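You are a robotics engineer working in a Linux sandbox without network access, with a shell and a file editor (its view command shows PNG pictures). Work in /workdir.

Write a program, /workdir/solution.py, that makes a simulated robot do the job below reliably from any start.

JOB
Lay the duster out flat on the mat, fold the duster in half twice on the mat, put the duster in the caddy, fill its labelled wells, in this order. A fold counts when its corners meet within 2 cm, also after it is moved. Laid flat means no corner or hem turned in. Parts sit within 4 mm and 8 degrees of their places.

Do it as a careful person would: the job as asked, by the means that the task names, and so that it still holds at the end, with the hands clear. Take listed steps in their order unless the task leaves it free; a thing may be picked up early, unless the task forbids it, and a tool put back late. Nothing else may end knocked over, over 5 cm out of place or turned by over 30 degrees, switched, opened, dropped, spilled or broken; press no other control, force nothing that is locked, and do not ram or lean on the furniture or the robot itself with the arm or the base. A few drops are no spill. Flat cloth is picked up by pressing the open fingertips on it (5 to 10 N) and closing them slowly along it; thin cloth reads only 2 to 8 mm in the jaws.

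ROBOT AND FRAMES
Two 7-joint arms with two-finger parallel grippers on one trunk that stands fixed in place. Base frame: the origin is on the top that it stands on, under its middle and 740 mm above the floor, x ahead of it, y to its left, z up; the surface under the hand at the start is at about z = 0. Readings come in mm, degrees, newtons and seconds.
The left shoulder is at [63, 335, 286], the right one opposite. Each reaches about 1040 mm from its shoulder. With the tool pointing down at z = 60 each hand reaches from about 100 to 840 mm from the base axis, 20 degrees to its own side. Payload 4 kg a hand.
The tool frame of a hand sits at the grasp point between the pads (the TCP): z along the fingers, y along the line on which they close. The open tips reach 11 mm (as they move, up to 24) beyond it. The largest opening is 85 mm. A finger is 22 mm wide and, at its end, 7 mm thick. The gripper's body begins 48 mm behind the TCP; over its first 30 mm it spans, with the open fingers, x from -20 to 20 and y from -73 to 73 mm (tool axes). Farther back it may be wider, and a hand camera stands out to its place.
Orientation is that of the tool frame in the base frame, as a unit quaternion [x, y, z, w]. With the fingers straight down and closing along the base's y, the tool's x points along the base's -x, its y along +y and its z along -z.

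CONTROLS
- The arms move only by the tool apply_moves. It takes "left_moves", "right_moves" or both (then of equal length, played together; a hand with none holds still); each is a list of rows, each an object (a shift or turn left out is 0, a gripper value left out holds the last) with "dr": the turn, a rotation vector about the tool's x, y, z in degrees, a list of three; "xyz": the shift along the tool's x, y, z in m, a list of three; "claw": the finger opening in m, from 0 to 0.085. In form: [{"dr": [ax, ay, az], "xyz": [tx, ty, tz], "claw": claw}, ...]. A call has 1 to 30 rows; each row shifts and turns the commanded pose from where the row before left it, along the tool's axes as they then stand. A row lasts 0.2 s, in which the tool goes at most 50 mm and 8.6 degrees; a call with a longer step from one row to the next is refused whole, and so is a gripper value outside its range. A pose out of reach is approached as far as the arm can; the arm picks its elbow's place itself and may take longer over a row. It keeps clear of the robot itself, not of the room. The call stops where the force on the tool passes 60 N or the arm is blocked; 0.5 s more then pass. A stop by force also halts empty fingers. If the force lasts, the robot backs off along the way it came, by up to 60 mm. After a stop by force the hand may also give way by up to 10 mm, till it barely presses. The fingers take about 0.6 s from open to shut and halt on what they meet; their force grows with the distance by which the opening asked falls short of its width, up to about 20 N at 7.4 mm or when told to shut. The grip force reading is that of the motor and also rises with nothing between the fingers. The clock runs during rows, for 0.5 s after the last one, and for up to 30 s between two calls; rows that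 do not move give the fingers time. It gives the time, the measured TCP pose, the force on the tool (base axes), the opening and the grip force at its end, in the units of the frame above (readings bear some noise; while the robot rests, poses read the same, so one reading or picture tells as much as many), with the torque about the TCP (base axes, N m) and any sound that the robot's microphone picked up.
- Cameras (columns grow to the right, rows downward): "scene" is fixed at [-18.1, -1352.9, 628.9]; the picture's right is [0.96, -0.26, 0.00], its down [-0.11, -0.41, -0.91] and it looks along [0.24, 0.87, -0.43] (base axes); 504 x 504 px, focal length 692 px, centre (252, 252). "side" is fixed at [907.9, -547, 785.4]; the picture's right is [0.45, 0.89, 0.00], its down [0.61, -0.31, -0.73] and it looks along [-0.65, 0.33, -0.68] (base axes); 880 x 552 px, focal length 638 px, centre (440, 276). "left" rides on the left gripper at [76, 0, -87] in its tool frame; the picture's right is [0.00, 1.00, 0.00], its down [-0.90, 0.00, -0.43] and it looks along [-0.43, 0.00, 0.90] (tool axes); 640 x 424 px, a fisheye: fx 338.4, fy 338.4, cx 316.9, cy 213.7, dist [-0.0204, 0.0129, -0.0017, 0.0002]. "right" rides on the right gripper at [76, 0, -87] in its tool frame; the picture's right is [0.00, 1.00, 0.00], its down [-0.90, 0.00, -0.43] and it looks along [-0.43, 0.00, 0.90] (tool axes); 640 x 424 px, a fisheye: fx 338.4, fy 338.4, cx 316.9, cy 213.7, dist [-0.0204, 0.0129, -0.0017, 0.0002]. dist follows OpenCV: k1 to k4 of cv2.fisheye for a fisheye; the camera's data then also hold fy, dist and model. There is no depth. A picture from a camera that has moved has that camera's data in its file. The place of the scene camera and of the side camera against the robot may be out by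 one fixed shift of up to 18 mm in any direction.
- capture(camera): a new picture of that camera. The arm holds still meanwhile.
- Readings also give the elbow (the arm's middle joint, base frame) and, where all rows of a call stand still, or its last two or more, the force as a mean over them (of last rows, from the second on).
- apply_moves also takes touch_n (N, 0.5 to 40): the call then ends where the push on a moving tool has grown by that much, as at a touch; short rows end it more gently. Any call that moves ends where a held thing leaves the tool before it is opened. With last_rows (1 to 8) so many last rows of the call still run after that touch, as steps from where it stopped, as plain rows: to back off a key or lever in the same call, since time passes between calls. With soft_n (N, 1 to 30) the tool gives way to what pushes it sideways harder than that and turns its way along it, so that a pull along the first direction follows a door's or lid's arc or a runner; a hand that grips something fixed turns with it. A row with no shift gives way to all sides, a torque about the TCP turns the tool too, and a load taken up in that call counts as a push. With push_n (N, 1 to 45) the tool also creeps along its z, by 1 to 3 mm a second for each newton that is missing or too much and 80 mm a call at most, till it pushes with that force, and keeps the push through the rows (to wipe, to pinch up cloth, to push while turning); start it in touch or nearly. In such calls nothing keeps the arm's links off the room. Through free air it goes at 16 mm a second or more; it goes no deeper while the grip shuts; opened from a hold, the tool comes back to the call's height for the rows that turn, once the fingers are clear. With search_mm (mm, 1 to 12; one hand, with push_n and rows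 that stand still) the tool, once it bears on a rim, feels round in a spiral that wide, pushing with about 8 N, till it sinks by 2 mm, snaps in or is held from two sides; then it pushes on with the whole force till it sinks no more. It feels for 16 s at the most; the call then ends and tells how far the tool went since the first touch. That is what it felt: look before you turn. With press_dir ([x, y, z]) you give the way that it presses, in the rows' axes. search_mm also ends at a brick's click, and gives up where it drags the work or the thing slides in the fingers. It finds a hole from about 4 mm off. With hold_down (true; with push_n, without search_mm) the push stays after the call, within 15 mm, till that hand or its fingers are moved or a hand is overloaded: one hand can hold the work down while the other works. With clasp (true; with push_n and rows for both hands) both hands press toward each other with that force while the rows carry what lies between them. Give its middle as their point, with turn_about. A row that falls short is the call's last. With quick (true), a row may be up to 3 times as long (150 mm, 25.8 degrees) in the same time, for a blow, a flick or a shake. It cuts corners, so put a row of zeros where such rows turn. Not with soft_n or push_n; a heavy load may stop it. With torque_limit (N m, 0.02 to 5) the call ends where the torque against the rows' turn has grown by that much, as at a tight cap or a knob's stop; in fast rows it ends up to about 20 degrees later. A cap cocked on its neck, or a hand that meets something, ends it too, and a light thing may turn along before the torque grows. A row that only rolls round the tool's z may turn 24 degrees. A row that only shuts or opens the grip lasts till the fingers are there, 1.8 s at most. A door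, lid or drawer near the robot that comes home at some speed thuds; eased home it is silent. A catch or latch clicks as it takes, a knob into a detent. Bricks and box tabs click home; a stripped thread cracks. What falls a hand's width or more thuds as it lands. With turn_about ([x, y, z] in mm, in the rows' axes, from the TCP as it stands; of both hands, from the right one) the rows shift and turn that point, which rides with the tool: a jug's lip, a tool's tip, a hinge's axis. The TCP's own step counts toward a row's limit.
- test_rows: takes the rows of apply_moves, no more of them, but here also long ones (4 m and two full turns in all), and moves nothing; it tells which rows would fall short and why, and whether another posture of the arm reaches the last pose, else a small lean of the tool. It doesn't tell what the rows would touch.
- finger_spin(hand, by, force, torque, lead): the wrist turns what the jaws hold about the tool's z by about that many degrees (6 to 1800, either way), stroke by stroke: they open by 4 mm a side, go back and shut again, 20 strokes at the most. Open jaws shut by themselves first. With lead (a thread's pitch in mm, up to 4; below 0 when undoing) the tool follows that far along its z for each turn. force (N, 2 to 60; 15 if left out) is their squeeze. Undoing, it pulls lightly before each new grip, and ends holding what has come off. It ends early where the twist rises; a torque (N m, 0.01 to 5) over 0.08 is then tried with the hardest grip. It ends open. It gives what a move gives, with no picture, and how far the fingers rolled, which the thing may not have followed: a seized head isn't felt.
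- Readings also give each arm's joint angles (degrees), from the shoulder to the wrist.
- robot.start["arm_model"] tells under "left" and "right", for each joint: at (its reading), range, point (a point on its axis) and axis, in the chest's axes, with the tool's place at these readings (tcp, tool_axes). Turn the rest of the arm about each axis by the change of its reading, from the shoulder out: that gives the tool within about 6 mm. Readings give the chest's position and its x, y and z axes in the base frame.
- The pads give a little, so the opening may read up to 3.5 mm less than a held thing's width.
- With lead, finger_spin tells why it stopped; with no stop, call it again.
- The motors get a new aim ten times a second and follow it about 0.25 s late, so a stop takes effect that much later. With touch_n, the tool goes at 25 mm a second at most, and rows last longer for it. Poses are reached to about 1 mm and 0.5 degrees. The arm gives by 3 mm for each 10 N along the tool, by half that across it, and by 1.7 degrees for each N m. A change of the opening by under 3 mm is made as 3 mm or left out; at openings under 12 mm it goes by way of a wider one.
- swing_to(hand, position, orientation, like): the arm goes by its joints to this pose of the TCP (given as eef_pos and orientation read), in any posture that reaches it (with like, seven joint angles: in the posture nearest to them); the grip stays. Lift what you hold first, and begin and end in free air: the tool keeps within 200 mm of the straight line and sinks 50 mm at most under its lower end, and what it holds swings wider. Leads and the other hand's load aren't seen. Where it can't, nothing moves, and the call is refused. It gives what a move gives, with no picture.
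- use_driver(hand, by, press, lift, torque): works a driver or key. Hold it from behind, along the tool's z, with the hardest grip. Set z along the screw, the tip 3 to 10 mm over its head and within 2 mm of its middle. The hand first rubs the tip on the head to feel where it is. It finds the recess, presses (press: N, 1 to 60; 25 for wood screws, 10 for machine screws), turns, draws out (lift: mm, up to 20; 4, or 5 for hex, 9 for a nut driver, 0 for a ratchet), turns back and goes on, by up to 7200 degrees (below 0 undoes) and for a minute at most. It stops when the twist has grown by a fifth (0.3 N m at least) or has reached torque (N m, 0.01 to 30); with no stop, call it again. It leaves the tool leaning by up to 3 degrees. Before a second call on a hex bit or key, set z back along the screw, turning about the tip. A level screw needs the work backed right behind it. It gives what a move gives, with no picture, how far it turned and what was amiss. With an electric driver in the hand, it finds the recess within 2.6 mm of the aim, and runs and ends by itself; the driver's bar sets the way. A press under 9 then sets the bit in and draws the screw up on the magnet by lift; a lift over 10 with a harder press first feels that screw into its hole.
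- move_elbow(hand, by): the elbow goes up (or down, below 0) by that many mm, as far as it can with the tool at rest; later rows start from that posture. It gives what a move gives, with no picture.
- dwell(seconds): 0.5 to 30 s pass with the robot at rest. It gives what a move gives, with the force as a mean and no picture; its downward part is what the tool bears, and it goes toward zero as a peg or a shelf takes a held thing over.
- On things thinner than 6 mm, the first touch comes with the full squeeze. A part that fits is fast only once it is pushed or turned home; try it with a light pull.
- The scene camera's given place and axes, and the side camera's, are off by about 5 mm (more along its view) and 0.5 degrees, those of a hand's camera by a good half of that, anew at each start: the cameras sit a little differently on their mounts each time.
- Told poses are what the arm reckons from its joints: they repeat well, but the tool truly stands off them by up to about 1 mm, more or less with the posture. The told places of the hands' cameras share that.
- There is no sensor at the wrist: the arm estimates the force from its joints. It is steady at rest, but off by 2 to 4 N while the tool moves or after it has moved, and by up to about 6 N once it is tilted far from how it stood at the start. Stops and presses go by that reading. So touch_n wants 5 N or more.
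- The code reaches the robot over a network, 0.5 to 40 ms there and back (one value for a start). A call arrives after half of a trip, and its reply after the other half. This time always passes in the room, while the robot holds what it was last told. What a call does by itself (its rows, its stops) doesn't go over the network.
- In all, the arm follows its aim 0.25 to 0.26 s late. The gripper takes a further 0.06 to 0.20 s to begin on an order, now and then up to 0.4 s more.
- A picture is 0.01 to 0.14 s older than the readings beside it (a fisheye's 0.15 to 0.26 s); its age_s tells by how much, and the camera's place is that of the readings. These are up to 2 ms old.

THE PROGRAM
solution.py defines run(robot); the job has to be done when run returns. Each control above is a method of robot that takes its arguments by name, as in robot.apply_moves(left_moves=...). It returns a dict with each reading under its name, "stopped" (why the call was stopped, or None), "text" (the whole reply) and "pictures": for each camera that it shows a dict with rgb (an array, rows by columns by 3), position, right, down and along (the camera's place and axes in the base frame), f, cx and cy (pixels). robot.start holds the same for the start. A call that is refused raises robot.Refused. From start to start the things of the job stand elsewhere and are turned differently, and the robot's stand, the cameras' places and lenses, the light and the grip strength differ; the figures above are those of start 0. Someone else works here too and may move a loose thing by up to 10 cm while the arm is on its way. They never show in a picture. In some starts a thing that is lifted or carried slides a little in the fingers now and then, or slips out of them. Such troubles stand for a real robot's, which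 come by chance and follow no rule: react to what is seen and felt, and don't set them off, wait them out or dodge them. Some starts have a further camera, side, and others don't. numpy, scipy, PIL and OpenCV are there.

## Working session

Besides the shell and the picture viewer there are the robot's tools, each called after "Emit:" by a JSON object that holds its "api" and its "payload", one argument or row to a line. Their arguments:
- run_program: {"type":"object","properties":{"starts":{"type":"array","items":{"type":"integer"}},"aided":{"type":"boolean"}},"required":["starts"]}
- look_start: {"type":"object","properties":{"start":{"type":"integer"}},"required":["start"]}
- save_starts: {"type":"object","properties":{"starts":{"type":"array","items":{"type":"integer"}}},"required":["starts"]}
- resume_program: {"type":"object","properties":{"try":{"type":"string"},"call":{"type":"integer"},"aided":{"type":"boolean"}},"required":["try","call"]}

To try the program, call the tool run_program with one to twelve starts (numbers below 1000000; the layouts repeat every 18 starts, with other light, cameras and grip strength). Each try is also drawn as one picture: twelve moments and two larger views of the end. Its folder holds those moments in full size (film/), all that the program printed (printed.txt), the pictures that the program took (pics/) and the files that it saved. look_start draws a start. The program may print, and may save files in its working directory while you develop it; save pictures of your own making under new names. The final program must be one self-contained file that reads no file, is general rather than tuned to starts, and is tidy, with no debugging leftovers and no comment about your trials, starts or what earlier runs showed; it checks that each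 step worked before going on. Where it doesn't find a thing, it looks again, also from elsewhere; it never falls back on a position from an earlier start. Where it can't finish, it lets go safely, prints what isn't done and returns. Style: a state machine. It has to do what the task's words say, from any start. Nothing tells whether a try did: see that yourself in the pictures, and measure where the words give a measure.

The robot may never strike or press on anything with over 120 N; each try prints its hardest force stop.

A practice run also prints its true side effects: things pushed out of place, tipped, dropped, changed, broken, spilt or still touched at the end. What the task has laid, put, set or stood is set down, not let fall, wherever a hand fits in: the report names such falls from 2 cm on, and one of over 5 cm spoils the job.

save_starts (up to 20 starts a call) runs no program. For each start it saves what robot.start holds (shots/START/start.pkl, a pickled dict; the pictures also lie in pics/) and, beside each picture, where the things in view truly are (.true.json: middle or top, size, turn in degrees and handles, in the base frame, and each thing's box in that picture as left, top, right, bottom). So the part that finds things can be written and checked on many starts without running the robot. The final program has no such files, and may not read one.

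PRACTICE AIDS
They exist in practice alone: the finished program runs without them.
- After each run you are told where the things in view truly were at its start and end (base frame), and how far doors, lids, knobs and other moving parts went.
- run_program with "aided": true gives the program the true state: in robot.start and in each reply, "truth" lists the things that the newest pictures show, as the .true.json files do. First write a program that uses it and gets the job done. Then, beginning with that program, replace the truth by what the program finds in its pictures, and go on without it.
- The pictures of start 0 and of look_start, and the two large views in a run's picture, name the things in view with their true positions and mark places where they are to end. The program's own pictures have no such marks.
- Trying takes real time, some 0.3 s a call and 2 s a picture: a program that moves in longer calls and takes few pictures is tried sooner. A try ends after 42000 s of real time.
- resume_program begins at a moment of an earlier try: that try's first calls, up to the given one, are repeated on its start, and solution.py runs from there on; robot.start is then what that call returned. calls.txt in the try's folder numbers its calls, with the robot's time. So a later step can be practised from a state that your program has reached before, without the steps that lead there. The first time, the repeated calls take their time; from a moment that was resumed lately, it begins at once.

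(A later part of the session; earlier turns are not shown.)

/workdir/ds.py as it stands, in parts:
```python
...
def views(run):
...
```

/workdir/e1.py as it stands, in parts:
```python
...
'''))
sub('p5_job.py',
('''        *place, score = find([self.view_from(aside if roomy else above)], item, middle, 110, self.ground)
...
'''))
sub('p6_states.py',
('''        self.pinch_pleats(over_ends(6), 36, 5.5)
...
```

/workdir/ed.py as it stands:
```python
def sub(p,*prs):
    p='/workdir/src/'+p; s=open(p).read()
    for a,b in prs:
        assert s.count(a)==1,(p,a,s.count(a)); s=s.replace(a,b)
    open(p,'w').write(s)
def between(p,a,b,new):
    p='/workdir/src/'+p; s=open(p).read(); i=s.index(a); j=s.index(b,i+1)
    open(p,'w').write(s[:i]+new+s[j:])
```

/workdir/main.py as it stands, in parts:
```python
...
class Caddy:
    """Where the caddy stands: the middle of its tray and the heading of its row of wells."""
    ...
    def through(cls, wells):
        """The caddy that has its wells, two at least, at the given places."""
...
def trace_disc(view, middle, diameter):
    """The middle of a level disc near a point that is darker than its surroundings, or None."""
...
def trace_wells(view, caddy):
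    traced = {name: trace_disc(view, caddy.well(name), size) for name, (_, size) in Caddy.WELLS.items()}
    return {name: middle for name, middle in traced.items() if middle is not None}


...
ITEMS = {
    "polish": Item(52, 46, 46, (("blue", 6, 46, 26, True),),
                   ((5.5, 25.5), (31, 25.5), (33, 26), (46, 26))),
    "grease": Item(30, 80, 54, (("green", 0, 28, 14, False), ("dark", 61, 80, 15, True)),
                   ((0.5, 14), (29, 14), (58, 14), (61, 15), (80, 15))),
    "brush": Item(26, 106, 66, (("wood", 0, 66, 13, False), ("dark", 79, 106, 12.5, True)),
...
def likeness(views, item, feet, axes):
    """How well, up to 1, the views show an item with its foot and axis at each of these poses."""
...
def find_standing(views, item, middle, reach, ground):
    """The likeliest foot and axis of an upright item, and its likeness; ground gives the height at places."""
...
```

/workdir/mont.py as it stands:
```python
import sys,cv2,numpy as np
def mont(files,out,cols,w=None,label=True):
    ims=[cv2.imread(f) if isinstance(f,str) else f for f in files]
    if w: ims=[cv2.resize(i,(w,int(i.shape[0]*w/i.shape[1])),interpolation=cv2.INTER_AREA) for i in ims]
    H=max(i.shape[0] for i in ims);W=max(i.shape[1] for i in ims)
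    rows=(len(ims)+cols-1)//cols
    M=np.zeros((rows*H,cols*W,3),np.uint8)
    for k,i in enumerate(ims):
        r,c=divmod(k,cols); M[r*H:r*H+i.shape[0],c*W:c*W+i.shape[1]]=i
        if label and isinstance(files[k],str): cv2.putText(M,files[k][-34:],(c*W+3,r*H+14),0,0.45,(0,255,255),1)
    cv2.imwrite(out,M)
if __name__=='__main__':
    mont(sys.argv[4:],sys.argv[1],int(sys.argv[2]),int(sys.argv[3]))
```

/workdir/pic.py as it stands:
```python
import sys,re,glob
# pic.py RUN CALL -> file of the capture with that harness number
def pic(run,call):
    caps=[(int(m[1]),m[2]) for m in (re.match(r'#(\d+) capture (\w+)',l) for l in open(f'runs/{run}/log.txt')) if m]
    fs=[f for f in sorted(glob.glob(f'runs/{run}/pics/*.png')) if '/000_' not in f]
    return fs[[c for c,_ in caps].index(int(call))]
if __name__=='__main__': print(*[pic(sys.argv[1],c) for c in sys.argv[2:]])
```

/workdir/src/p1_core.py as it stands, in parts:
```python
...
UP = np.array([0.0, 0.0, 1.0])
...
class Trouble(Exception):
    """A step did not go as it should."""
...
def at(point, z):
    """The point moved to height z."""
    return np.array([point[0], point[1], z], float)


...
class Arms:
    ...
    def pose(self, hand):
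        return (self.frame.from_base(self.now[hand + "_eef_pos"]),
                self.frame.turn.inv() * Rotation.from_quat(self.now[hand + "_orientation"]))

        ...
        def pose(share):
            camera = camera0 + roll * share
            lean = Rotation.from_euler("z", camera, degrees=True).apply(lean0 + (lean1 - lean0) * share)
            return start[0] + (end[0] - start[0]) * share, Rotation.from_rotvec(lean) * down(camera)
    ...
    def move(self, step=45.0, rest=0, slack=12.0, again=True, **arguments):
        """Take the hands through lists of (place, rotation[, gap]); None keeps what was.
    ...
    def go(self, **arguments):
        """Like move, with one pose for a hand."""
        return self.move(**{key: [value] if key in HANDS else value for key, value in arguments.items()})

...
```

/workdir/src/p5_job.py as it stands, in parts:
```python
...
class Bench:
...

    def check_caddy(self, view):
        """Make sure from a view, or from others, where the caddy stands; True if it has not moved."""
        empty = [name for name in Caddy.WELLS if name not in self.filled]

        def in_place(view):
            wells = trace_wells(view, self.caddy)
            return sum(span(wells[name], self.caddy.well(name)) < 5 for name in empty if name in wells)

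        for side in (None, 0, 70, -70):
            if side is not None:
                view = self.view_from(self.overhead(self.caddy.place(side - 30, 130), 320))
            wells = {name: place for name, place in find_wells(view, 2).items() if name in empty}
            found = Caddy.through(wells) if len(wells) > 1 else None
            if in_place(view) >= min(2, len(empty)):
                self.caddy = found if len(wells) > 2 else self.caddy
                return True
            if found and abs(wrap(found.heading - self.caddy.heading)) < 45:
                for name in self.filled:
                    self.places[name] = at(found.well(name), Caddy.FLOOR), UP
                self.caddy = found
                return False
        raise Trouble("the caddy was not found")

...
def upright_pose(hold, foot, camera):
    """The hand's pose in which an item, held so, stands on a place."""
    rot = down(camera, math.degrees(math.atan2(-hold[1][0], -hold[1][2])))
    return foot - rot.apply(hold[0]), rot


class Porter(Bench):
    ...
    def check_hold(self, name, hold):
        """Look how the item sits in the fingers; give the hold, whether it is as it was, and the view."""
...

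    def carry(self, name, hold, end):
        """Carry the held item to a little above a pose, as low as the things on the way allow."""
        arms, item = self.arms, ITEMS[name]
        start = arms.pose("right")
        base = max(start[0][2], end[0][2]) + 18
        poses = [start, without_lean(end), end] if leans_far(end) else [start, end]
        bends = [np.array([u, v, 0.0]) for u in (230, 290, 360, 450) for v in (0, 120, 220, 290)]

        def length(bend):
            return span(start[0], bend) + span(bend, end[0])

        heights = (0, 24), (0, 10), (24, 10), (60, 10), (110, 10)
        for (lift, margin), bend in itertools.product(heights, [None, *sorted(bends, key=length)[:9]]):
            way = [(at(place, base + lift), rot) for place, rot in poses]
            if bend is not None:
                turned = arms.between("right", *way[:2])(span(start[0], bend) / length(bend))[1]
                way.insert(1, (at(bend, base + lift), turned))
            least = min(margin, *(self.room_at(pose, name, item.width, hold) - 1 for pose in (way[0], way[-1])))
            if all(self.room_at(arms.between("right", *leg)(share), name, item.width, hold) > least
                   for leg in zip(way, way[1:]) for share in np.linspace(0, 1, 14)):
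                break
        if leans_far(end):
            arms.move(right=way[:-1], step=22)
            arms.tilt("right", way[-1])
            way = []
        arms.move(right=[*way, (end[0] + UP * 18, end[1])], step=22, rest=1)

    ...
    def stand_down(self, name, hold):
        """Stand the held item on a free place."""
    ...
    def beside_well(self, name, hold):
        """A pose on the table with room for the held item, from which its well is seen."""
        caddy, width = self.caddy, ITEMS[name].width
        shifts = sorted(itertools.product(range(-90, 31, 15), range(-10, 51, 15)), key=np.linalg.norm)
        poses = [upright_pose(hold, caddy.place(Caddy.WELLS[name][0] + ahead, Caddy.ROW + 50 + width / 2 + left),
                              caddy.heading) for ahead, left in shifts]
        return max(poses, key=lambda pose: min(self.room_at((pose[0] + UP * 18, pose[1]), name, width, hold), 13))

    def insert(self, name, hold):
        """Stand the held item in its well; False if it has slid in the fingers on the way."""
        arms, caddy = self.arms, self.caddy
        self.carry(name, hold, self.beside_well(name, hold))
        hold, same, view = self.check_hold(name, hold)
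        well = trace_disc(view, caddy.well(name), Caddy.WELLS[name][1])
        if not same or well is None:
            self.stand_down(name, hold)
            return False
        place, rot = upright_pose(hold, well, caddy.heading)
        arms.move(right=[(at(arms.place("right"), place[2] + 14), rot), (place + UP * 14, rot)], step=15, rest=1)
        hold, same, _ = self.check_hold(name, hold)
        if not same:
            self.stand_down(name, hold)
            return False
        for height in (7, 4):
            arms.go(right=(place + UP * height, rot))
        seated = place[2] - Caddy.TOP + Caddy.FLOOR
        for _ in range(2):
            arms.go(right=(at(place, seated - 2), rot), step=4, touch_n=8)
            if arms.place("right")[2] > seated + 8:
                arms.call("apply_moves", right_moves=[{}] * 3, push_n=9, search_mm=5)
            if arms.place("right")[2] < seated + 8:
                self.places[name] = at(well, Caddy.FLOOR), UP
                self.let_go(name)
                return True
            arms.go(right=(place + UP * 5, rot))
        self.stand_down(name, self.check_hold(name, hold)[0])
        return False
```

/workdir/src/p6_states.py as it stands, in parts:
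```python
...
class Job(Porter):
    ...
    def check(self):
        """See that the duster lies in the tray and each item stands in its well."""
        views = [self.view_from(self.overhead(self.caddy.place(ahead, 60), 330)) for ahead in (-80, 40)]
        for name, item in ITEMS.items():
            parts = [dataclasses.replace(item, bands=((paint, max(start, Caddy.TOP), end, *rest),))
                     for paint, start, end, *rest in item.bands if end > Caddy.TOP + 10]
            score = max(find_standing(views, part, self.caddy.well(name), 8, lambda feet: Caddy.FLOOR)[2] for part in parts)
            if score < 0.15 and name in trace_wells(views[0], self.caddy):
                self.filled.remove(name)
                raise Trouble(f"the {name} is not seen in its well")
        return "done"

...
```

```bash
cd /workdir && cat src/p3_items.py; cat ds.py; cat r4.sh; ls runs/186_start108 | grep state | tr '\n' ' '
```

```text
# ---------------------------------------------------------------- the things for the wells

@dataclasses.dataclass(frozen=True)
class Item:
    """A round thing: its size, the height to grip it at and its painted bands."""

    width: float
    height: float
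    grip: float
    bands: tuple        # (paint, from, to, radius, whether its upper face shows)
    rings: tuple        # (height, radius) of its ends and of the edges between its colours


ITEMS = {
    "polish": Item(52, 46, 46, (("blue", 6, 46, 26, True),),
                   ((5.5, 25.5), (31, 25.5), (33, 26), (46, 26))),
    "grease": Item(30, 80, 54, (("green", 0, 28, 14, False), ("dark", 61, 80, 15, True)),
                   ((0.5, 14), (29, 14), (58, 14), (61, 15), (80, 15))),
    "brush": Item(26, 106, 66, (("wood", 0, 66, 13, False), ("dark", 79, 106, 12.5, True)),
                  ((0, 13), (66.5, 13), (79.5, 12.6), (104, 12.6))),
    "oil": Item(35, 108, 62, (("red", 29, 62, 17.5, False), ("red", 75, 89, 7, True)),
                ((0, 17.5), (29, 17.7), (62.5, 17.7), (75, 7), (89, 7))),
}
TIN = ITEMS["polish"]       # it looks much the same standing and lying


def unit(vectors):
    return vectors / (np.linalg.norm(vectors, axis=-1, keepdims=True) + 1e-9)


def ring(radius, angles, height):
    return [at(along(angle) * radius, height) for angle in angles]


def facing_frames(view, points, axes):
    """For each axis through a point, axes that run toward the camera, sideways and along it."""
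    sight = view.place - points
    front = unit(sight - axes * (sight * axes).sum(-1, keepdims=True))
    return np.stack([front, np.cross(axes, front), axes], 1)


def painted(view, paint, feet, frames, marks):
    """For each pose, the share of the marks that are seen on a paint."""
    return view.sample(view.paints[paint], feet[:, None] + np.array(marks) @ frames, 0.0).mean(1)


def band_contrast(view, band, feet, axes):
    """For each pose, how much more of a band's paint lies inside its outline than around it.

    Also gives the band's apparent size as a weight.
    """
    paint, start, end, radius, capped = band
    sight = view.place - (feet + axes * end)
    distance = np.linalg.norm(sight, axis=-1)
    facing = (sight * axes).sum(-1) / distance
    share = functools.partial(painted, view, paint, feet, facing_frames(view, feet + axes * end, axes))
    heights = np.linspace(start + 3, end - 2, 4)
    weight = (end - start) * 2 * radius * np.sqrt(1 - np.minimum(facing ** 2, 1))
    total = weight * (share([m for z in heights for m in ring(radius, (-55, -20, 20, 55), z)])
                      - share([m for z in heights for m in ring(radius + 3.5, (-90, 90), z)]))
    if capped:
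        face = math.pi * radius ** 2 * np.maximum(facing, 0)
        total += face * (share(ring(radius - 3, range(0, 360, 45), end))
                         - share(ring(radius + 3.5, range(90, 271, 30), end)))
        weight = weight + face
    return total / distance, weight / distance


def likeness(views, item, feet, axes):
    """How well, up to 1, the views show an item with its foot and axis at each of these poses."""
    def overall(shares):
        return (shares.mean(0) + shares.min(0)) / 2

    found = np.array([[band_contrast(view, band, feet, axes) for view in views] for band in item.bands])
    totals, weights = found[:, :, 0], found[:, :, 1]
    return (overall(totals.sum(1) / (weights.sum(1) + 0.1)) + overall(totals / (weights + 0.1)).max(0)) / 2


def distinctness(views, item, feet, axes):
    """For each pose, how clearly, up to 1, the colour changes across the item's flanks and rings."""
    flanks = [(z, radius) for (low, radius), (high, upper) in zip(item.rings, item.rings[1:])
              if abs(upper - radius) < 2 for z in np.arange(low + 3, high - 1, 8)]
    pairs = ([[mark for z, radius in flanks for mark in ring(radius + off, (-90, 90), z)] for off in (-3, 3)],
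             [[mark for z, radius in item.rings for mark in ring(radius, (-40, 0, 40), z + off)] for off in (-4, 4)])
    found = []
    for view, pair in itertools.product(views, pairs):
        frames = facing_frames(view, feet + axes * item.height / 2, axes)
        one, other = (np.log(view.colours(feet[:, None] + np.array(marks) @ frames) + 0.1) for marks in pair)
        found.append(np.nan_to_num(np.tanh(np.linalg.norm(one - other, axis=-1) / 0.6)).mean(1))
    return np.mean(found, 0)


def level_grid(middle, reach, pitch):
    steps = np.arange(-reach, reach + pitch / 2, pitch)
    return np.stack(np.meshgrid(steps, steps, [0.0]), -1).reshape(-1, 3) + middle


def tin_match(views, feet, axes):
    """For poses of the tin near one place, how well, up to 1, its label and lid cover what is blue there."""
    points = level_grid(np.mean(feet + axes * TIN.height / 2, 0), 63, 3.0)
    shared, either = 0.0, 1.0
    for view in views:
        rays, offsets = unit(points - view.place), view.place - feet
        height, rise = (offsets * axes).sum(1, keepdims=True), axes @ rays.T
        inward, aslant = height * rise - offsets @ rays.T, 1 - rise ** 2 + 1e-9
        depth = inward ** 2 - aslant * ((offsets ** 2).sum(1, keepdims=True) - height ** 2 - TIN.width ** 2 / 4)
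        enter, leave = (height + rise * (inward + side * np.sqrt(np.abs(depth))) / aslant for side in (-1, 1))
        blue = (depth > 0) & ((enter > 6) & (enter < 28) | (enter > 33) & (np.minimum(enter, leave) < TIN.height))
        seen = view.sample(view.paints["blue"], points[None], math.nan)[0]
        seen, blue = seen[~np.isnan(seen)], blue[:, ~np.isnan(seen)]
        shared, either = shared + blue @ seen, either + blue @ (1 - seen) / 2 + seen.sum()
    return shared / either


def lying_poses(centres, headings, height):
    """The feet and axes of an item that lies toward any of the headings, with a height of it at any of the centres."""
    axes = np.repeat([along(heading) for heading in headings], len(centres), 0)
    return np.tile(centres, (len(headings), 1)) - axes * height, axes


def fit_lying_tin(views, foot, axis):
    """The foot and axis, near those given, that match the lying tin best."""
    for reach, pitch, turns in ((20, 4.0, range(0, 180, 15)), (7.5, 1.5, range(-12, 13, 3))):
        headings = [heading_of(axis) + turn + end for turn in turns for end in (0, 180)]
        feet, axes = lying_poses(level_grid(foot + axis * TIN.height / 2, reach, pitch), headings, TIN.height / 2)
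        best = tin_match(views, feet, axes).argmax()
        foot, axis = feet[best], axes[best]
    return foot, axis


def find_standing(views, item, middle, reach, ground):
    """The likeliest foot and axis of an upright item, and its likeness; ground gives the height at places."""
    for reach, pitch in ((reach, 4.0), (5.0, 0.5)):
        feet = level_grid(middle, reach, pitch)
        feet[:, 2] = ground(feet)
        scores = np.concatenate([likeness(views, item, some, np.tile(UP, (len(some), 1)))
                                 for some in np.array_split(feet, len(feet) // 8000 + 1)])
        near = (scores > scores.max() - 0.03) & (np.linalg.norm(feet - feet[scores.argmax()], axis=1) < 6)
        middle = feet[near].mean(0)
    return middle, UP, scores.max()


def find_lying(views, item, middle, reach, ground):
    """The same for an item that lies on its side."""
    paint, start, end, radius, _ = item.bands[0]
    steps = np.arange(-reach, reach + 1, 4.0)
    cells = np.stack([*np.meshgrid(steps, steps), np.zeros((len(steps),) * 2)], -1) + middle
    cells[..., 2] = ground(cells) + item.width / 2
    seen = np.mean([view.sample(view.paints[paint], cells, 0.0) for view in views], 0)
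    blobs = ndimage.gaussian_filter(seen, radius / 8) - ndimage.gaussian_filter(seen, radius / 2)
    centres = cells.reshape(-1, 3)[np.argsort(-blobs, axis=None)[:250]]
    headings = np.arange(0, 360, 12.0)
    for _ in range(2):
        feet, axes = lying_poses(centres, headings, (start + end) / 2)
        scores = likeness(views, item, feet, axes) + distinctness(views, item, feet, axes)
        scores -= 0.15 * (ground(feet) != ground(feet + axes * item.height))
        near = (scores > scores.max() - 0.02) & (axes @ axes[scores.argmax()] > 0.95)
        near &= np.linalg.norm(feet - feet[scores.argmax()], axis=1) < 12
        foot, axis = feet[near].mean(0), unit(axes[near].mean(0))
        centres = level_grid(foot + axis * (start + end) / 2, 7, 1.0)
        headings = heading_of(axis) + np.arange(-12, 13, 2.0)
    if item is TIN:
        foot, axis = fit_lying_tin(views, foot, axis)
    return foot, axis, likeness(views, item, foot[None], axis[None])[0]


def find_item(views, item, middle, reach, ground):
    """An item's foot and axis, its likeness, and by how much standing or lying leads over the other."""
    poses = [find(views, item, middle, reach, ground) for find in (find_standing, find_lying)]
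    feet, axes, scores = map(np.array, zip(*poses))
    if item is TIN:
        lead = 2.5 * (tin_match(views, feet[:1], axes[:1]) - tin_match(views, feet[1:], axes[1:]))[0] + 0.16
    else:
        lead = (scores + distinctness(views, item, feet, axes)) @ [1, -1] + 0.03
    return *poses[int(lead < 0)], abs(lead)


def edge_match(view, item, feet, axes, blur):
    """For each pose of an item that runs up and down in the picture, how well edges lie on its outline."""
    level, upright = (cv2.GaussianBlur(edges, (0, 0), blur) for edges in view.edges)
    frames = facing_frames(view, feet, axes)

    def found(edges, marks):
        return view.sample(edges, feet[:, None] + np.array(marks) @ frames, 0.0).mean(1)

    distance = np.median(np.linalg.norm(np.cross(view.place - feet, axes), axis=-1))
    flank = math.degrees(math.acos(min(0.9, item.width / 2 / distance)))
    sides = [mark for (low, radius), (high, upper) in zip(item.rings, item.rings[1:]) if abs(upper - radius) < 2
             for z in np.arange(low + 2, high - 1, 4) for mark in ring(radius, (-flank, flank), z)]
    total = 2 * found(upright, sides)
    for height, radius in item.rings:
        total += found(level, ring(radius, range(-48, 49, 8), height))
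    for sign, (height, radius) in ((-1, item.rings[0]), (1, item.rings[-1])):
        faced = sign * ((view.place - feet - axes * height) * axes).sum(-1) > 0
        total += faced * found(level, ring(radius, range(132, 229, 8), height))
    paint, start, end, radius, _ = item.bands[0]
    within, beyond = (found(view.paints[paint], [mark for z in heights for mark in ring(radius, (-25, 25), z)])
                      for heights in (np.linspace(start + 3, end - 3, 6), [start - 7, start - 14]))
    aslant = np.linalg.norm(np.cross(unit(view.place - feet - axes * item.grip), axes), axis=-1)
    return (total / (len(item.rings) + 3) + 0.15 * within - 0.3 * beyond) * np.minimum(aslant / 0.2, 1)


def find_held(view, item, pose, hold):
    """How an item sits between the fingers now, given how it sat: its foot and axis in the tool frame."""
    place, rot = pose
    foot, axis = hold
    pivot = foot - axis * (foot @ axis)
    ways = np.array([np.cross([0, 1, 0], axis), -axis])
    best = np.array([0.0, 9.0, 0.0])
    for pitch, counts, blur in ((1.5, (8, 12, 14), 2.2), (0.4, (8, 14, 8), 0.6)):
        ranges = [np.arange(-count, count + 1) * pitch * scale for count, scale in zip(counts, (1, 1, 1.4))]
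        changes = np.stack(np.meshgrid(*ranges), -1).reshape(-1, 3) + best
        turns = Rotation.from_euler("y", changes[:, 2:], degrees=True)
        feet, axes = pivot + turns.apply(foot - pivot) + changes[:, :2] @ ways, turns.apply(axis)
        scores = edge_match(view, item, place + rot.apply(feet), rot.apply(axes), blur)
        scores -= (feet * -axes).sum(-1) > item.height + 18
        chosen = np.argmax(scores - np.abs(changes) @ [0.006, 0.001, 0.002] + 0.015 * np.minimum(changes[:, 1], 0))
        best = changes[chosen]
    return feet[chosen], axes[chosen]


# ---------------------------------------------------------------- room for the hand

def box_points(middle, half):
    axes = [np.linspace(-size, size, int(size / 5) + 2) for size in half]
    grid = np.stack(np.meshgrid(*axes), -1).reshape(-1, 3)
    return grid[np.isclose(np.abs(grid), half).any(1)] + middle


@functools.cache
def hand_points(gap):
    """Points on the outside of a hand, in its tool frame."""
    wrist = [at(along(angle) * 44, z) for angle in range(0, 360, 20) for z in range(-330, -90, 15)]
    fingers = [box_points([0, side * (gap / 2 + 5), -8], [11, 5, 31]) for side in (-1, 1)]
    return np.vstack([*fingers, wrist, box_points([0, 0, -42], [15, 40 + gap / 3, 10]),
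                      box_points([0, 0, -76], [20, 64 + gap / 9, 26]), box_points([81, 0, -97], [25, 21, 20]),
                      box_points([58, 0, -128], [22, 8, 22]), box_points([56, 0, -195], [18, 47, 20])])


def item_points(item, foot, axis):
    """Points on the outside of an item."""
    turn = Rotation.align_vectors([axis], [UP])[0]
    return foot + turn.apply([mark for z in np.linspace(0, item.height, 6)
                              for mark in ring(item.width / 2, range(0, 360, 30), z)])


def room(points, posts, caddy, heap):
    """The least distance of points from upright posts (foot, radius, height), the caddy and the wall.

    heap is how high the duster rises in the caddy's tray.
    """
    def outside(level, above):
        return np.where((level > 0) & (above > 0), np.hypot(level, above), np.maximum(level, above)).min()

    heights = points[:, 2]
    gaps = [outside(np.linalg.norm((points - foot)[:, :2], axis=1) - radius, heights - height)
            for foot, radius, height in posts]
    in_tray = np.abs(caddy.local(points)[:, :2]).max(1) - Caddy.TRAY
    rim = np.maximum(caddy.distance(points), -in_tray)
    return min(*gaps, outside(rim, heights - Caddy.TOP), outside(in_tray, heights - heap),
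               WALL - points[:, 1].max())
# dataset of right-camera views with item truth
import re,glob,json,pickle,os,sys,numpy as np
from PIL import Image
def load():
    G={}; exec(''.join(open(f).read()+'\n' for f in sorted(glob.glob('src/p*.py'))),sys.modules.setdefault('sol',type(sys)('sol')).__dict__); return sys.modules['sol']
S=load()
def views(run):
    fs=[f for f in sorted(glob.glob(f'runs/{run}/pics/*.png')) if '/000_' not in f]
    pk=sorted(glob.glob(f'runs/{run}/state_*.pkl'))[-1]; d,fr,_=pickle.load(open(pk,'rb'))[2]
    frame=S.Frame(); frame.__dict__=fr; T={}; out=[]; k=0; st=''
    for l in open(f'runs/{run}/log.txt'):
        if l.startswith('=='): st=l.split()[1]
        m=re.match(r'#(\d+) capture (\w+)',l)
        if m: T=dict(T); out.append(dict(call=int(m[1]),file=fs[k],T=T,st=st,cam=m[2],logs=[])); k+=1
        m=re.search(r'true (tool oil|polish|grease|round).*\[([^\]]*)\] tilt (\d+)',l)
        if m: T[{'tool oil':'oil','round':'brush'}.get(m[1],m[1])]=np.array(m[2].split(),float),int(m[3])
        if re.match(r'   (standing|lying|held)',l): out[-1]['logs'].append(l.strip())
    def view(o):
        p=json.load(open(o['file'][:-3]+'json')); p['rgb']=np.array(Image.open(o['file']).convert('RGB')); p['position']=np.array(p['position'])
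        return S.View(p,frame,d['mount'],d['white'])
    return [o for o in out if o['cam']=='right'],view
# r4.sh RUN CALL STATE STOP : resume, with recovery allowed
python build.py dev - runs/$1/state_$(printf %03d $2)_$3.pkl && sed -i "s/^STOP=None; FIRST=None; NOREC=True/STOP=\"${4:-none}\"; FIRST=None; NOREC=False/" solution.py
state_000_survey.pkl state_011_park.pkl state_024_park.pkl state_038_park.pkl state_051_park.pkl state_064_spread.pkl state_078_smooth.pkl state_088_fold_once.pkl state_106_align.pkl state_106_fold_twice.pkl state_126_put_in.pkl state_138_fill.pkl state_154_fill.pkl state_160_recover.pkl state_169_park.pkl state_193_fill.pkl state_209_fill.pkl state_224_fill.pkl state_240_fill.pkl state_259_fill.pkl state_274_fill.pkl state_289_fill.pkl state_308_fill.pkl state_323_fill.pkl state_338_fill.pkl state_353_fill.pkl state_368_fill.pkl state_383_fill.pkl state_398_fill.pkl state_413_fill.pkl state_428_fill.pkl state_443_fill.pkl state_458_fill.pkl state_473_fill.pkl state_488_fill.pkl state_503_fill.pkl state_518_fill.pkl state_533_fill.pkl state_548_fill.pkl state_563_fill.pkl state_578_fill.pkl state_593_fill.pkl state_608_fill.pkl 
```

```bash
cd /workdir && python mont.py a.png 3 520 $(python pic.py 186_start108 249 251 268) && cat src/harness.py | head -120
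```

```text
import pickle, time, json, traceback
STATE=None
_log=open('log.txt','w')
def log(*a): print(*a,file=_log,flush=True)
np.set_printoptions(precision=1,suppress=True,linewidth=200)
_UV=Frame((110,-103,0),-45)
class Spy:
    def __init__(s,r): s.r=r; s.start=r.start; s.Refused=r.Refused; s.n=0; s.last=r.start; s.truth={}; s.note(r.start)
    def note(s,L):
        for t in L.get('truth') or []: s.truth[t['name']+('_top' if 'top' in t else '')]=t
    def __getattr__(s,name):
        def f(**kw):
            if time.time()-T0>LIMIT or s.n>900: raise SystemError('harness limit')
            try: L=getattr(s.r,name)(**kw)
            except s.r.Refused as e:
                log('REFUSED',name,e); raise
            s.n+=1; s.note(L)
            if name=='capture':
                log(f'#{s.n} capture',kw['camera'],_dust(L)); _items(L,s)
                if False: json.dump(L['truth'],open(f'truth_{s.n:03d}.json','w'))
                return L
            if name=='test_rows': log(f'#{s.n} test',L['text'][:300]); return L
            s.last=L
            hs=[h for h in HANDS if h+'_moves' in kw or kw.get('hand')==h] or HANDS
            for h in hs:
                log(f"#{s.n} t={L['clock']:.1f} {name[:2]} {h[0]} {_UV.from_base(L[h+'_eef_pos'])} F={_UV.turn.inv().apply(L[h+'_wrist_force'])} gap={L[h+'_finger_gap']} J={np.round(L[h+'_joint angles']).astype(int)}",L['stopped'] or '')
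            ex=[l for l in L['text'].split('\n') if not re.match(r'(clock|left_|right_|chest|truth)',l)]
            ex=' '.join(ex).strip()
            if ex: log('     >',ex[:400])
            d=_dust(L)
            if d and d!=getattr(s,'_d',None) : log('     ',d)
            s.__dict__['_d']=d
            return L
        if name.startswith('_'): raise AttributeError(name)
        return f
import re
def _items(L,s):
    seen=s.__dict__.setdefault('_i',{})
    for t in L.get('truth') or []:
        if any(k in t['name'] for k in('oil','polish','grease','brush')) or t['name']=='caddy' and 'centre' in t:
            now=(_UV.from_base(t['centre']),t.get('tilt',0)); was=seen.get(t['name'])
            if was is None or np.abs(was[0]-now[0]).max()>2 or abs(was[1]-now[1])>2: log('      true',t['name'],now[0],'tilt',now[1]); seen[t['name']]=now
def _dust(L):
    for t in L.get('truth') or []:
        if t['name']=='duster':
            c=np.array(t['own_corners']);d=c[:,None]-c[None]
            return f"own {np.round(_UV.from_base(c)).astype(int).tolist()} D {np.linalg.norm(d[...,:2],axis=-1).max():.0f}/{np.linalg.norm(d,axis=-1).max():.0f} open {t['lies_open']} top {t['top_z']}"
    return ''
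STOP=None; FIRST=None; NOREC=True
def _wrap(name):
    f=globals()[name]
    def g(*a,**k):
        r=f(*a,**k)
        if name=='find_cloth' and r is not None: log('   cloth',np.round(r.corners[:,:2]).astype(int).tolist(),'sides',r.sides,'area',round(r.area/360**2,3),'blunt',r.bluntness)
        elif name in('find_standing','find_lying'): log('  ',name[5:],a[1].width,r[0],round(heading_of(r[1])),round(r[2],2))
        elif name=='find_held': log('   held',a[1].width,r[0],'was',a[3][0],'tilt',round(math.degrees(math.atan2(r[1][0],-r[1][2])-math.atan2(a[3][1][0],-a[3][1][2])),1))
        elif name=='trace_disc':
            if sys._getframe(1).f_code.co_name not in('<dictcomp>','trace_wells'): log('   disc',a[1],r)
        else: log('  ',name,r)
        return r
    globals()[name]=g
import sys
for _n in('find_cloth','cloth_tip','find_standing','find_lying','find_held','trace_disc','calibrate','find_mat'): _wrap(_n)
def _dump(job):
    d={k:v for k,v in job.__dict__.items() if k not in('arms',)}
    def pl(v): return ('obj',type(v).__name__,v.__dict__) if type(v).__name__ in('Caddy','Shape') else v
    return {k:pl(v) for k,v in d.items()},job.arms.frame.__dict__,job.model
def make(robot):
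    robot=Spy(robot); state='survey'
    if STATE:
        state,n,(d,fr,model)=pickle.loads(STATE); robot.start.update(model); robot.n=n
    job=Job(robot); job.model={k:robot.start[k] for k in('arm_model','chest position')}
    if STATE:
        for k,v in d.items():
            if isinstance(v,tuple) and v and isinstance(v[0],str) and v[0]=='obj': o=object.__new__(globals()[v[1]]); o.__dict__=v[2]; v=o
            setattr(job,k,v)
        job.arms.frame.__dict__=fr
        if 'lead' not in d and job.stage: job.stage+=1
    for nm in [n for n in STATES if hasattr(job,n)]:
        def w(f=getattr(job,nm),nm=nm):
            log(f'== {nm} after call {robot.n} rt={time.time()-T0:.0f} cpu={time.process_time():.0f}')
            d=_dump(job); d=({k:v for k,v in d[0].items() if not callable(v) and k!='troubles'},)+d[1:]
            pickle.dump((nm,robot.n,d),open(f'state_{robot.n:03d}_{nm}.pkl','wb'))
            if nm==STOP or nm=='recover' and STOP and NOREC: return 'done'
            try: return f()
            except Trouble as t:
                log('!! TROUBLE',t)
                for c in ('side','right'):
                    if SNAP and c in CAMS: robot.capture(camera=c)
                raise
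        setattr(job,nm,w)
    return job,FIRST or state
SNAP=False; LIMIT=2600; CAMS=['right']
STATES=['recover','survey','park','smooth','lay_anew','check','spread','fold_once','align','fold_twice','put_in','fill']
T0=time.time()
def run(robot):
    if 'side' in robot.start.get('pictures',{}) or STATE: CAMS.append('side')
    job,state=make(robot)
    try: job.run(state)
    except Trouble: pass
    except Exception: log(traceback.format_exc())
    log(f'== end rt={time.time()-T0:.0f}')
def resume(robot,n=None):
    CAMS.append('side'); job,state=make(robot); job.arms.robot.n=n or job.arms.robot.n; return job,job.arms
def guarded(f):
    def run(robot):
        try: f(robot)
        except Exception: log(traceback.format_exc())
    return run
```

View /workdir/a.png

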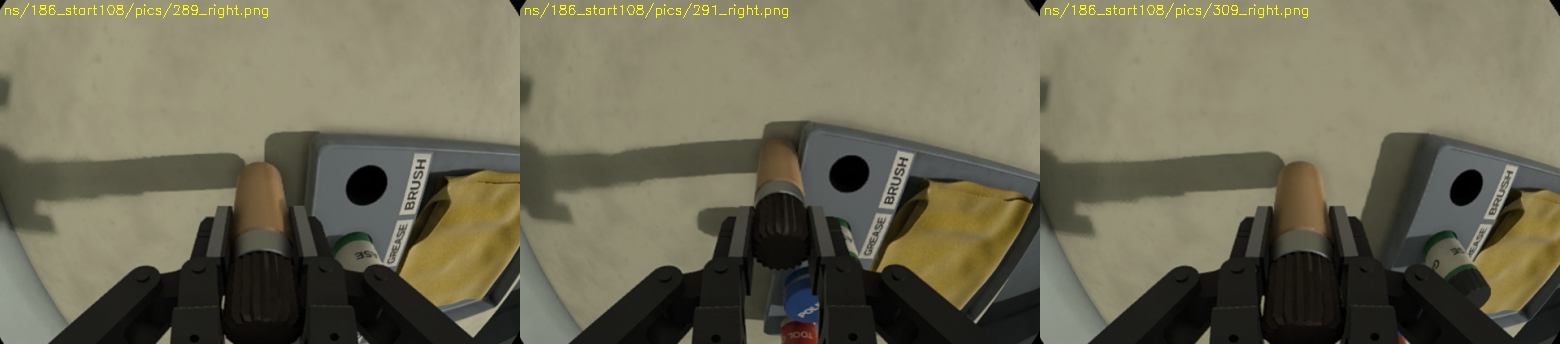

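```bash
cd /workdir && cp -r src keep/src_186 && python - <<'E'
from ed import *
sub('p5_job.py',
('''    def check_caddy(self, view):
''','''    def seated(self, name, views, reach):
        """Where near its well the views show an item that stands in the caddy, and its likeness."""
        item, well = ITEMS[name], self.caddy.well(name)
        parts = [dataclasses.replace(item, bands=((paint, max(start, Caddy.TOP), end, *rest),))
                 for paint, start, end, *rest in item.bands if end > Caddy.TOP + 10]
        foot, _, score = max((find_standing(views, part, well, reach, lambda feet: Caddy.FLOOR) for part in parts),
                             key=lambda found: found[2])
        return at(foot, Caddy.TOP), score

    def caddy_by_items(self, view):
        """The caddy as two of the items in it and an empty well show it, or None."""
        marks = {name: self.seated(name, [view], 130)[0] for name in self.filled}
        for pair in map(dict, itertools.combinations(marks.items(), 2)):
            wells = trace_wells(view, Caddy.through(pair))
            if wells and wells.keys().isdisjoint(marks):
                return Caddy.through({**pair, **wells})
        return None

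    def check_caddy(self, view):
'''),
('''                return True
            if found and abs(''','''                return True
            found = found or self.caddy_by_items(view)
            if found and abs('''),
('''        self.carry(name, hold, self.beside_well(name, hold))
        hold, same, view = self.check_hold(name, hold)
        well = trace_disc(view, caddy.well(name), Caddy.WELLS[name][1])
        if not same or well is None:
            self.stand_down(name, hold)
            return False
        place, rot = upright_pose(hold, well, caddy.heading)
        arms.move(right=[(at(arms.place("right"), place[2] + 14), rot), (place + UP * 14, rot)], step=15, rest=1)
''','''        self.carry(name, hold, self.beside_well(name, hold), Caddy.TOP + 14)
        hold, same, view = self.check_hold(name, hold)
        well = trace_disc(view, caddy.well(name), Caddy.WELLS[name][1])
        if not same or well is None:
            self.stand_down(name, hold)
            if same:
                raise Trouble(f"the {name}'s well is not where it was")
            return False
        place, rot = upright_pose(hold, well, caddy.heading)
        arms.go(right=(place + UP * 14, rot), step=15, rest=1)
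'''),
('''    def carry(self, name, hold, end):
        """Carry the held item to a little above a pose, as low as the things on the way allow."""''','''    def carry(self, name, hold, end, above=18):
        """Carry the held item, as low as the things on the way allow, to this far above a pose."""'''),
('''(end[0] + UP * 18, end[1])], step=22, rest=1)''','''(end[0] + UP * above, end[1])], step=22, rest=1)'''))
sub('p6_states.py',
('''        for name, item in ITEMS.items():
            parts = [dataclasses.replace(item, bands=((paint, max(start, Caddy.TOP), end, *rest),))
                     for paint, start, end, *rest in item.bands if end > Caddy.TOP + 10]
            score = max(find_standing(views, part, self.caddy.well(name), 8, lambda feet: Caddy.FLOOR)[2] for part in parts)
            if score < 0.15 and name in trace_wells(views[0], self.caddy):
''','''        for name in ITEMS:
            if self.seated(name, views, 8)[1] < 0.15 and name in trace_wells(views[0], self.caddy):
'''))
E
cat src/p1_core.py | sed -n 1,420p; sh r4.sh 186_start108 259 fill
```

```text
"""Lay the duster flat, fold it twice, put it in the caddy and fill the caddy's wells.

Lengths are in mm and angles in degrees.  Once the mat has been found, places are given in the
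mat's frame: the origin is its middle, u runs along an edge toward the caddy, v to the left of
that, z up.  Headings count from u toward v.
"""
import collections
import contextlib
import dataclasses
import functools
import itertools
import math
import re

import cv2
import numpy as np
from scipy import ndimage, optimize
from scipy.spatial.transform import Rotation

UP = np.array([0.0, 0.0, 1.0])
HANDS = ("left", "right")
CAMERA = np.array([76.0, 0.0, -87.0])      # a hand camera in its tool frame
WRIST = 310.0                              # from the TCP back to the wrist
MAT_TOP = 2.0
CLOTH = 360.0                              # the duster's side
WALL = 438.0                               # the hands stay at lower v than this


class Trouble(Exception):
    """A step did not go as it should."""


# ---------------------------------------------------------------- geometry

def along(heading):
    """The level unit vector with this heading."""
    return np.array([math.cos(math.radians(heading)), math.sin(math.radians(heading)), 0.0])


def heading_of(vector):
    return math.degrees(math.atan2(vector[1], vector[0]))


def wrap(angle, period=360.0):
    return (angle + period / 2) % period - period / 2


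def at(point, z):
    """The point moved to height z."""
    return np.array([point[0], point[1], z], float)


def span(a, b):
    """The level distance between two points."""
    return math.hypot(a[0] - b[0], a[1] - b[1])


def tip_over(toward, angle):
    return Rotation.from_rotvec(along(toward + 90) * math.radians(angle))


def down(camera, lean=0.0, toward=None):
    """Fingers down, the camera on the side given by a heading, the wrist leaning to another."""
    upright = Rotation.from_euler("z", camera + 180, degrees=True) * Rotation.from_quat([0, 1, 0, 0])
    return tip_over(camera if toward is None else toward, lean) * upright


def attitude(rot):
    """The camera's heading, and the lean as a rotation vector in axes turned by that heading."""
    fingers = rot.apply(UP)
    lean = tip_over(heading_of(-fingers), math.degrees(math.atan2(span(fingers, UP), -fingers[2])))
    camera = heading_of((lean.inv() * rot).apply([1, 0, 0]))
    return camera, Rotation.from_euler("z", -camera, degrees=True).apply(lean.as_rotvec())


def without_lean(pose):
    return pose[0], down(attitude(pose[1])[0])


def by_tips(tips, rot, gap=0.0):
    """The pose that has the lowest edge of the fingertips at a point."""
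    beyond = math.sqrt(57.5 ** 2 - (gap / 2 - 5.5) ** 2) - 33
    tcp = np.asarray(tips, float) - rot.apply(UP) * beyond + UP * 11 * abs(rot.apply([1, 0, 0])[2])
    return tcp, rot


def by_camera(place, rot):
    """The pose that has the hand's camera at a point."""
    return np.asarray(place, float) - rot.apply(CAMERA), rot


class Frame:
    """A level frame, given in the base frame."""

    def __init__(self, origin=(0, 0, 0), heading=0.0):
        self.origin = at(origin, 0)
        self.turn = Rotation.from_euler("z", heading, degrees=True)

    def to_base(self, point):
        return self.origin + self.turn.apply(np.asarray(point, float))

    def from_base(self, point):
        return self.turn.inv().apply(np.asarray(point, float) - self.origin)


# ---------------------------------------------------------------- arms

class Chain:
    """The joints of one arm, in the base frame."""

    def __init__(self, model, chest):
        self.zero = np.array(model["at"])
        self.limits = np.array(model["range"])
        self.points = np.array(model["point"]) + chest
        self.axes = np.array(model["axis"]) / np.linalg.norm(model["axis"], axis=1)[:, None]
        self.tcp = np.array(model["tcp"]) + chest
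        self.tool = Rotation.from_matrix(np.array(model["tool_axes"]).T).as_matrix()

    def forward(self, angles):
        rot, shift, points, axes = np.eye(3), np.zeros(3), [], []
        for point, axis, angle in zip(self.points, self.axes, angles - self.zero):
            points.append(rot @ point + shift)
            axes.append(rot @ axis)
            turn = cv2.Rodrigues(axes[-1] * math.radians(angle))[0]
            rot, shift = turn @ rot, turn @ (shift - points[-1]) + points[-1]
        return rot @ self.tcp + shift, rot @ self.tool, np.array(points), np.array(axes)

    def solve(self, place, rot, swivel):
        """Joint angles with the elbow up or swivelled from there, and by how much they miss the pose."""
        out = heading_of(place - rot.apply(UP) * WRIST - self.points[0])
        sign = np.sign(self.axes[0][2])
        angles = np.array([sign * out, 20, 0, 100, 0, 60, -sign * wrap(out - heading_of(rot.apply([1, 0, 0])))])
        goal = rot.as_matrix()
        for _ in range(60):
            tcp, tool, points, axes = self.forward(angles)
            miss = np.r_[place - tcp, 300 * cv2.Rodrigues(goal @ tool.T)[0].ravel()]
            jacobian = np.vstack([np.cross(axes, tcp - points).T, 300 * axes.T])
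            inverse = jacobian.T @ np.linalg.inv(jacobian @ jacobian.T + 100 * np.eye(6))
            elbow_up = np.array([0, 0, -0.5 * math.radians(angles[2] - swivel), 0, 0, 0, 0])
            change = inverse @ miss + elbow_up - inverse @ (jacobian @ elbow_up)
            change *= min(1.0, 0.4 / max(np.abs(change).max(), 1e-9))
            angles = np.clip(angles + np.degrees(change), self.limits[:, 0], self.limits[:, 1])
            if np.abs(change).max() < 1e-3:
                break
        return angles, np.linalg.norm(miss)


class Arms:
    """Both arms, moved by poses in the work frame."""

    def __init__(self, robot):
        self.robot = robot
        self.now = robot.start
        self.frame = Frame()
        chest = np.array(robot.start["chest position"])
        self.chains = {hand: Chain(robot.start["arm_model"][hand], chest) for hand in HANDS}

    def pose(self, hand):
        return (self.frame.from_base(self.now[hand + "_eef_pos"]),
                self.frame.turn.inv() * Rotation.from_quat(self.now[hand + "_orientation"]))

    def place(self, hand):
        return self.pose(hand)[0]

    def tips(self, hand):
        """Where the tips of a shut hand are."""
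        place, rot = self.pose(hand)
        return place + rot.apply(UP) * 24

    def gap(self, hand):
        return self.now[hand + "_finger_gap"]

    def force(self, hand):
        return self.frame.turn.inv().apply(self.now[hand + "_wrist_force"])

    def foot(self, hand):
        return at(self.frame.from_base(self.chains[hand].points[0]), 0)

    def trunk(self):
        return self.frame.from_base([0, 0, 0])

    def posture(self, hand, pose, swivel=0.0):
        return self.chains[hand].solve(self.frame.to_base(pose[0]), self.frame.turn * pose[1], swivel)

    def call(self, name, **arguments):
        try:
            self.now = getattr(self.robot, name)(**arguments)
        except self.robot.Refused as refusal:
            raise Trouble(f"a move was refused: {refusal}") from refusal
        return self.now["stopped"]

    def between(self, hand, start, end):
        """The way from one pose to another, as a function of 0 to 1, rolling as the wrist allows."""
        (camera0, lean0), (camera1, lean1) = attitude(start[1]), attitude(end[1])
        out0, out1 = (heading_of(p - rot.apply(UP) * WRIST - self.foot(hand)) for p, rot in (start, end))
        roll = wrap(out1 - out0) + wrap(camera1 - out1) - wrap(camera0 - out0)
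        if abs(wrap(roll)) < 60:
            roll = wrap(roll)

        def pose(share):
            camera = camera0 + roll * share
            lean = Rotation.from_euler("z", camera, degrees=True).apply(lean0 + (lean1 - lean0) * share)
            return start[0] + (end[0] - start[0]) * share, Rotation.from_rotvec(lean) * down(camera)
        return pose

    def move(self, step=45.0, rest=0, slack=12.0, again=True, **arguments):
        """Take the hands through lists of (place, rotation[, gap]); None keeps what was.

        Returns True where a touch that was asked for ended the move.
        """
        ways = {hand: arguments.pop(hand) for hand in HANDS if hand in arguments}
        ends = {hand: self.pose(hand) for hand in ways}
        rows, trails = {hand: [] for hand in ways}, {hand: [] for hand in ways}
        for stage in zip(*ways.values()):
            legs, count = {}, 1
            for hand, (place, rot, *gap) in zip(ways, stage):
                start = ends[hand]
                ends[hand] = (start[0] if place is None else np.asarray(place, float),
                              start[1] if rot is None else rot)
                leg = self.between(hand, start, ends[hand])
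                rate = max((leg(s)[1].inv() * leg(s + 0.01)[1]).magnitude() for s in (0, 0.5, 0.99)) * 100
                count = max(count, math.ceil(np.linalg.norm(ends[hand][0] - start[0]) / step),
                            math.ceil(math.degrees(rate) / 8.2))
                legs[hand] = leg, {"claw": gap[0] / 1000} if gap else {}
            for hand, (leg, claw) in legs.items():
                poses = [leg(i / count) for i in range(count + 1)]
                trails[hand] += poses[:-1]
                rows[hand] += [{"xyz": (rot0.inv().apply(place1 - place0) / 1000).tolist(),
                                "dr": (rot0.inv() * rot1).as_rotvec(degrees=True).tolist(), **claw}
                               for (place0, rot0), (place1, rot1) in zip(poses, poses[1:])]
        rows = {hand: some + [{}] * rest for hand, some in rows.items()}
        for first in range(0, len(next(iter(rows.values()))), 30):
            part = {hand + "_moves": some[first:first + 30] for hand, some in rows.items()}
            stopped = self.call("apply_moves", **part, **arguments)
            if stopped and "as much as was asked" in stopped:
                return True
            if stopped and "left the tool" in stopped and min(map(self.gap, ways)) > 20:
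                return self.go(step=step, rest=rest, slack=slack, **ends, **arguments)
            if stopped and "blocked" in stopped and again:
                row = max(0, first + int(re.search(r"row (\d+)|$", stopped)[1] or 0) - 5)
                self.go(again=False, slack=60, **{hand: trail[:row + 1][-1] for hand, trail in trails.items()})
            if stopped:
                raise Trouble(f"a move was stopped: {stopped}")
        for hand, (place, rot) in ends.items():
            reached, turned = self.pose(hand)
            if np.linalg.norm(reached - place) > slack or (turned.inv() * rot).magnitude() > 0.15:
                if again:
                    return self.go(step=step, rest=rest, slack=slack, again=False, **ends, **arguments)
                raise Trouble("a move fell short of its pose")
        return False

    def go(self, **arguments):
        """Like move, with one pose for a hand."""
        return self.move(**{key: [value] if key in HANDS else value for key, value in arguments.items()})

    def shift(self, **arguments):
        """Like go, with a shift for a hand."""
        return self.go(**{key: (self.place(key) + value, None) if key in HANDS else value
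                          for key, value in arguments.items()})

    def jaws(self, **gaps):
        """Set the openings, and wait till the fingers stand."""
        self.go(**{hand: (None, None, gap) for hand, gap in gaps.items()}, rest=1)
        self.await_fingers(gaps)

    def await_fingers(self, gaps):
        for _ in range(3):
            before = {hand: self.gap(hand) for hand in gaps}
            if all(abs(before[hand] - gap) < 4 for hand, gap in gaps.items()):
                break
            self.call("dwell", seconds=0.5)
            if all(abs(before[hand] - self.gap(hand)) < 0.5 for hand in gaps):
                break

    def pinch(self, hands, opening, push=6.0, inward=None):
        """Press the open fingertips on cloth and shut them slowly.

        With inward, the hand follows so that only the outer finger slides, in that direction.
        """
        gaps = [opening, *np.arange(opening - 5.5, 11.9, -5.5), 0.0]
        arguments = {}
        for hand in hands:
            to_tool = self.pose(hand)[1].inv()
            follow = np.zeros(3) if inward is None else to_tool.apply(inward) / 2000
            closing = [{"claw": gap / 1000, "xyz": (follow * (wider - gap)).tolist()}
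                       for wider, gap in zip(gaps, gaps[1:])]
            arguments[hand + "_moves"] = [{}] * 3 + closing + [{}] * 3
            if len(hands) == 1:
                arguments["press_dir"] = to_tool.apply(-UP).tolist()
        stopped = self.call("apply_moves", push_n=push, **arguments)
        if stopped:
            raise Trouble(f"a pinch was stopped: {stopped}")

    def drag(self, **shifts):
        """Press the fingertips on cloth and draw it along by a shift for each hand."""
        count = int(max(map(np.linalg.norm, shifts.values())) / 6) + 1
        steps = {hand: self.pose(hand)[1].inv().apply(shift) / count / 1000 for hand, shift in shifts.items()}
        rows = {hand + "_moves": [{}] * 6 + [{"xyz": step.tolist()}] * count + [{}] for hand, step in steps.items()}
        stopped = self.call("apply_moves", push_n=6.5, **rows)
        if stopped:
            raise Trouble(f"a stroke was stopped: {stopped}")

    def settle(self, hand):
        """Sink the last few mm, till the hand or what it holds bears lightly on something."""
        downward = self.pose(hand)[1].inv().apply(-UP).tolist()
        self.call("apply_moves", **{hand + "_moves": [{}] * 8}, push_n=5, press_dir=downward)

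    def swing(self, hand, pose, swivel=0.0):
        """Go to a pose by the joints, into the posture with the elbow up."""
        stopped = self.call("swing_to", hand=hand, position=self.frame.to_base(pose[0]).tolist(),
                            orientation=(self.frame.turn * pose[1]).as_quat().tolist(),
                            like=self.posture(hand, pose, swivel)[0].tolist())
        if stopped:
            raise Trouble(f"a swing was stopped: {stopped}")

    def stations(self, hand, start, end):
        """Poses a small turn apart, from one pose to another."""
        count = int((start[1].inv() * end[1]).magnitude() / 0.3) + 2
        return [self.between(hand, start, end)(share) for share in np.linspace(0, 1, count)]

    def can_tilt(self, hand, pose):
        """Whether the hand gets from upright into a leaning pose with the elbow up and without a jump."""
        poses = self.stations(hand, without_lean(pose), pose)
        return (all(self.reaches(hand, station) for station in poses)
                and np.abs(np.diff([self.posture(hand, station)[0] for station in poses], axis=0)).max() < 48)

    def tilt(self, hand, pose):
        """Go to a pose by short swings; in rows the elbow would sink on the way."""
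        for station in self.stations(hand, self.pose(hand), pose)[1:]:
            self.swing(hand, station)

    def raise_elbow(self, hand, allowed=45):
        """Bring an elbow that has sunk to one side back up, in free air, if there is a way."""
        if abs(self.now[hand + "_joint angles"][2]) > allowed:
            with contextlib.suppress(Trouble):
                self.swing(hand, self.pose(hand))

    def reaches(self, hand, pose):
        """Whether the arm has this pose well within its range."""
        chain = self.chains[hand]
        wrist = self.frame.to_base(pose[0] - pose[1].apply(UP) * WRIST)
        if not 262 < np.linalg.norm(wrist - chain.points[1]) < 722:
            return False
        angles, miss = self.posture(hand, pose)
        room = np.minimum(angles - chain.limits[:, 0], chain.limits[:, 1] - angles)
        return miss < 3 and bool(np.all(room > [5, 5, 5, 2, 5, 8, 18]))

    def route(self, hand, pose):
        """The poses by which a raised hand gets to another: straight, or by way of upright ones at an easy reach."""
        start = self.pose(hand)
        way = [self.between(hand, start, pose)(share) for share in (0.1, 0.3, 0.5, 0.7, 0.9)]
        wrists = np.array([place - rot.apply(UP) * WRIST for place, rot in way])
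        shoulder = self.frame.from_base(self.chains[hand].points[1])
        if np.linalg.norm(wrists - shoulder, axis=1).max() < 724 and wrists[:, 1].max() < WALL - 63:
            return [pose]
        stations = []
        for place, rot in (start, pose):
            inward = along(heading_of(shoulder - place)) * np.clip(span(shoulder, place) - 480, 0, 130)
            stations.append(without_lean((place + inward, rot)))
        return [*stations, pose]
```

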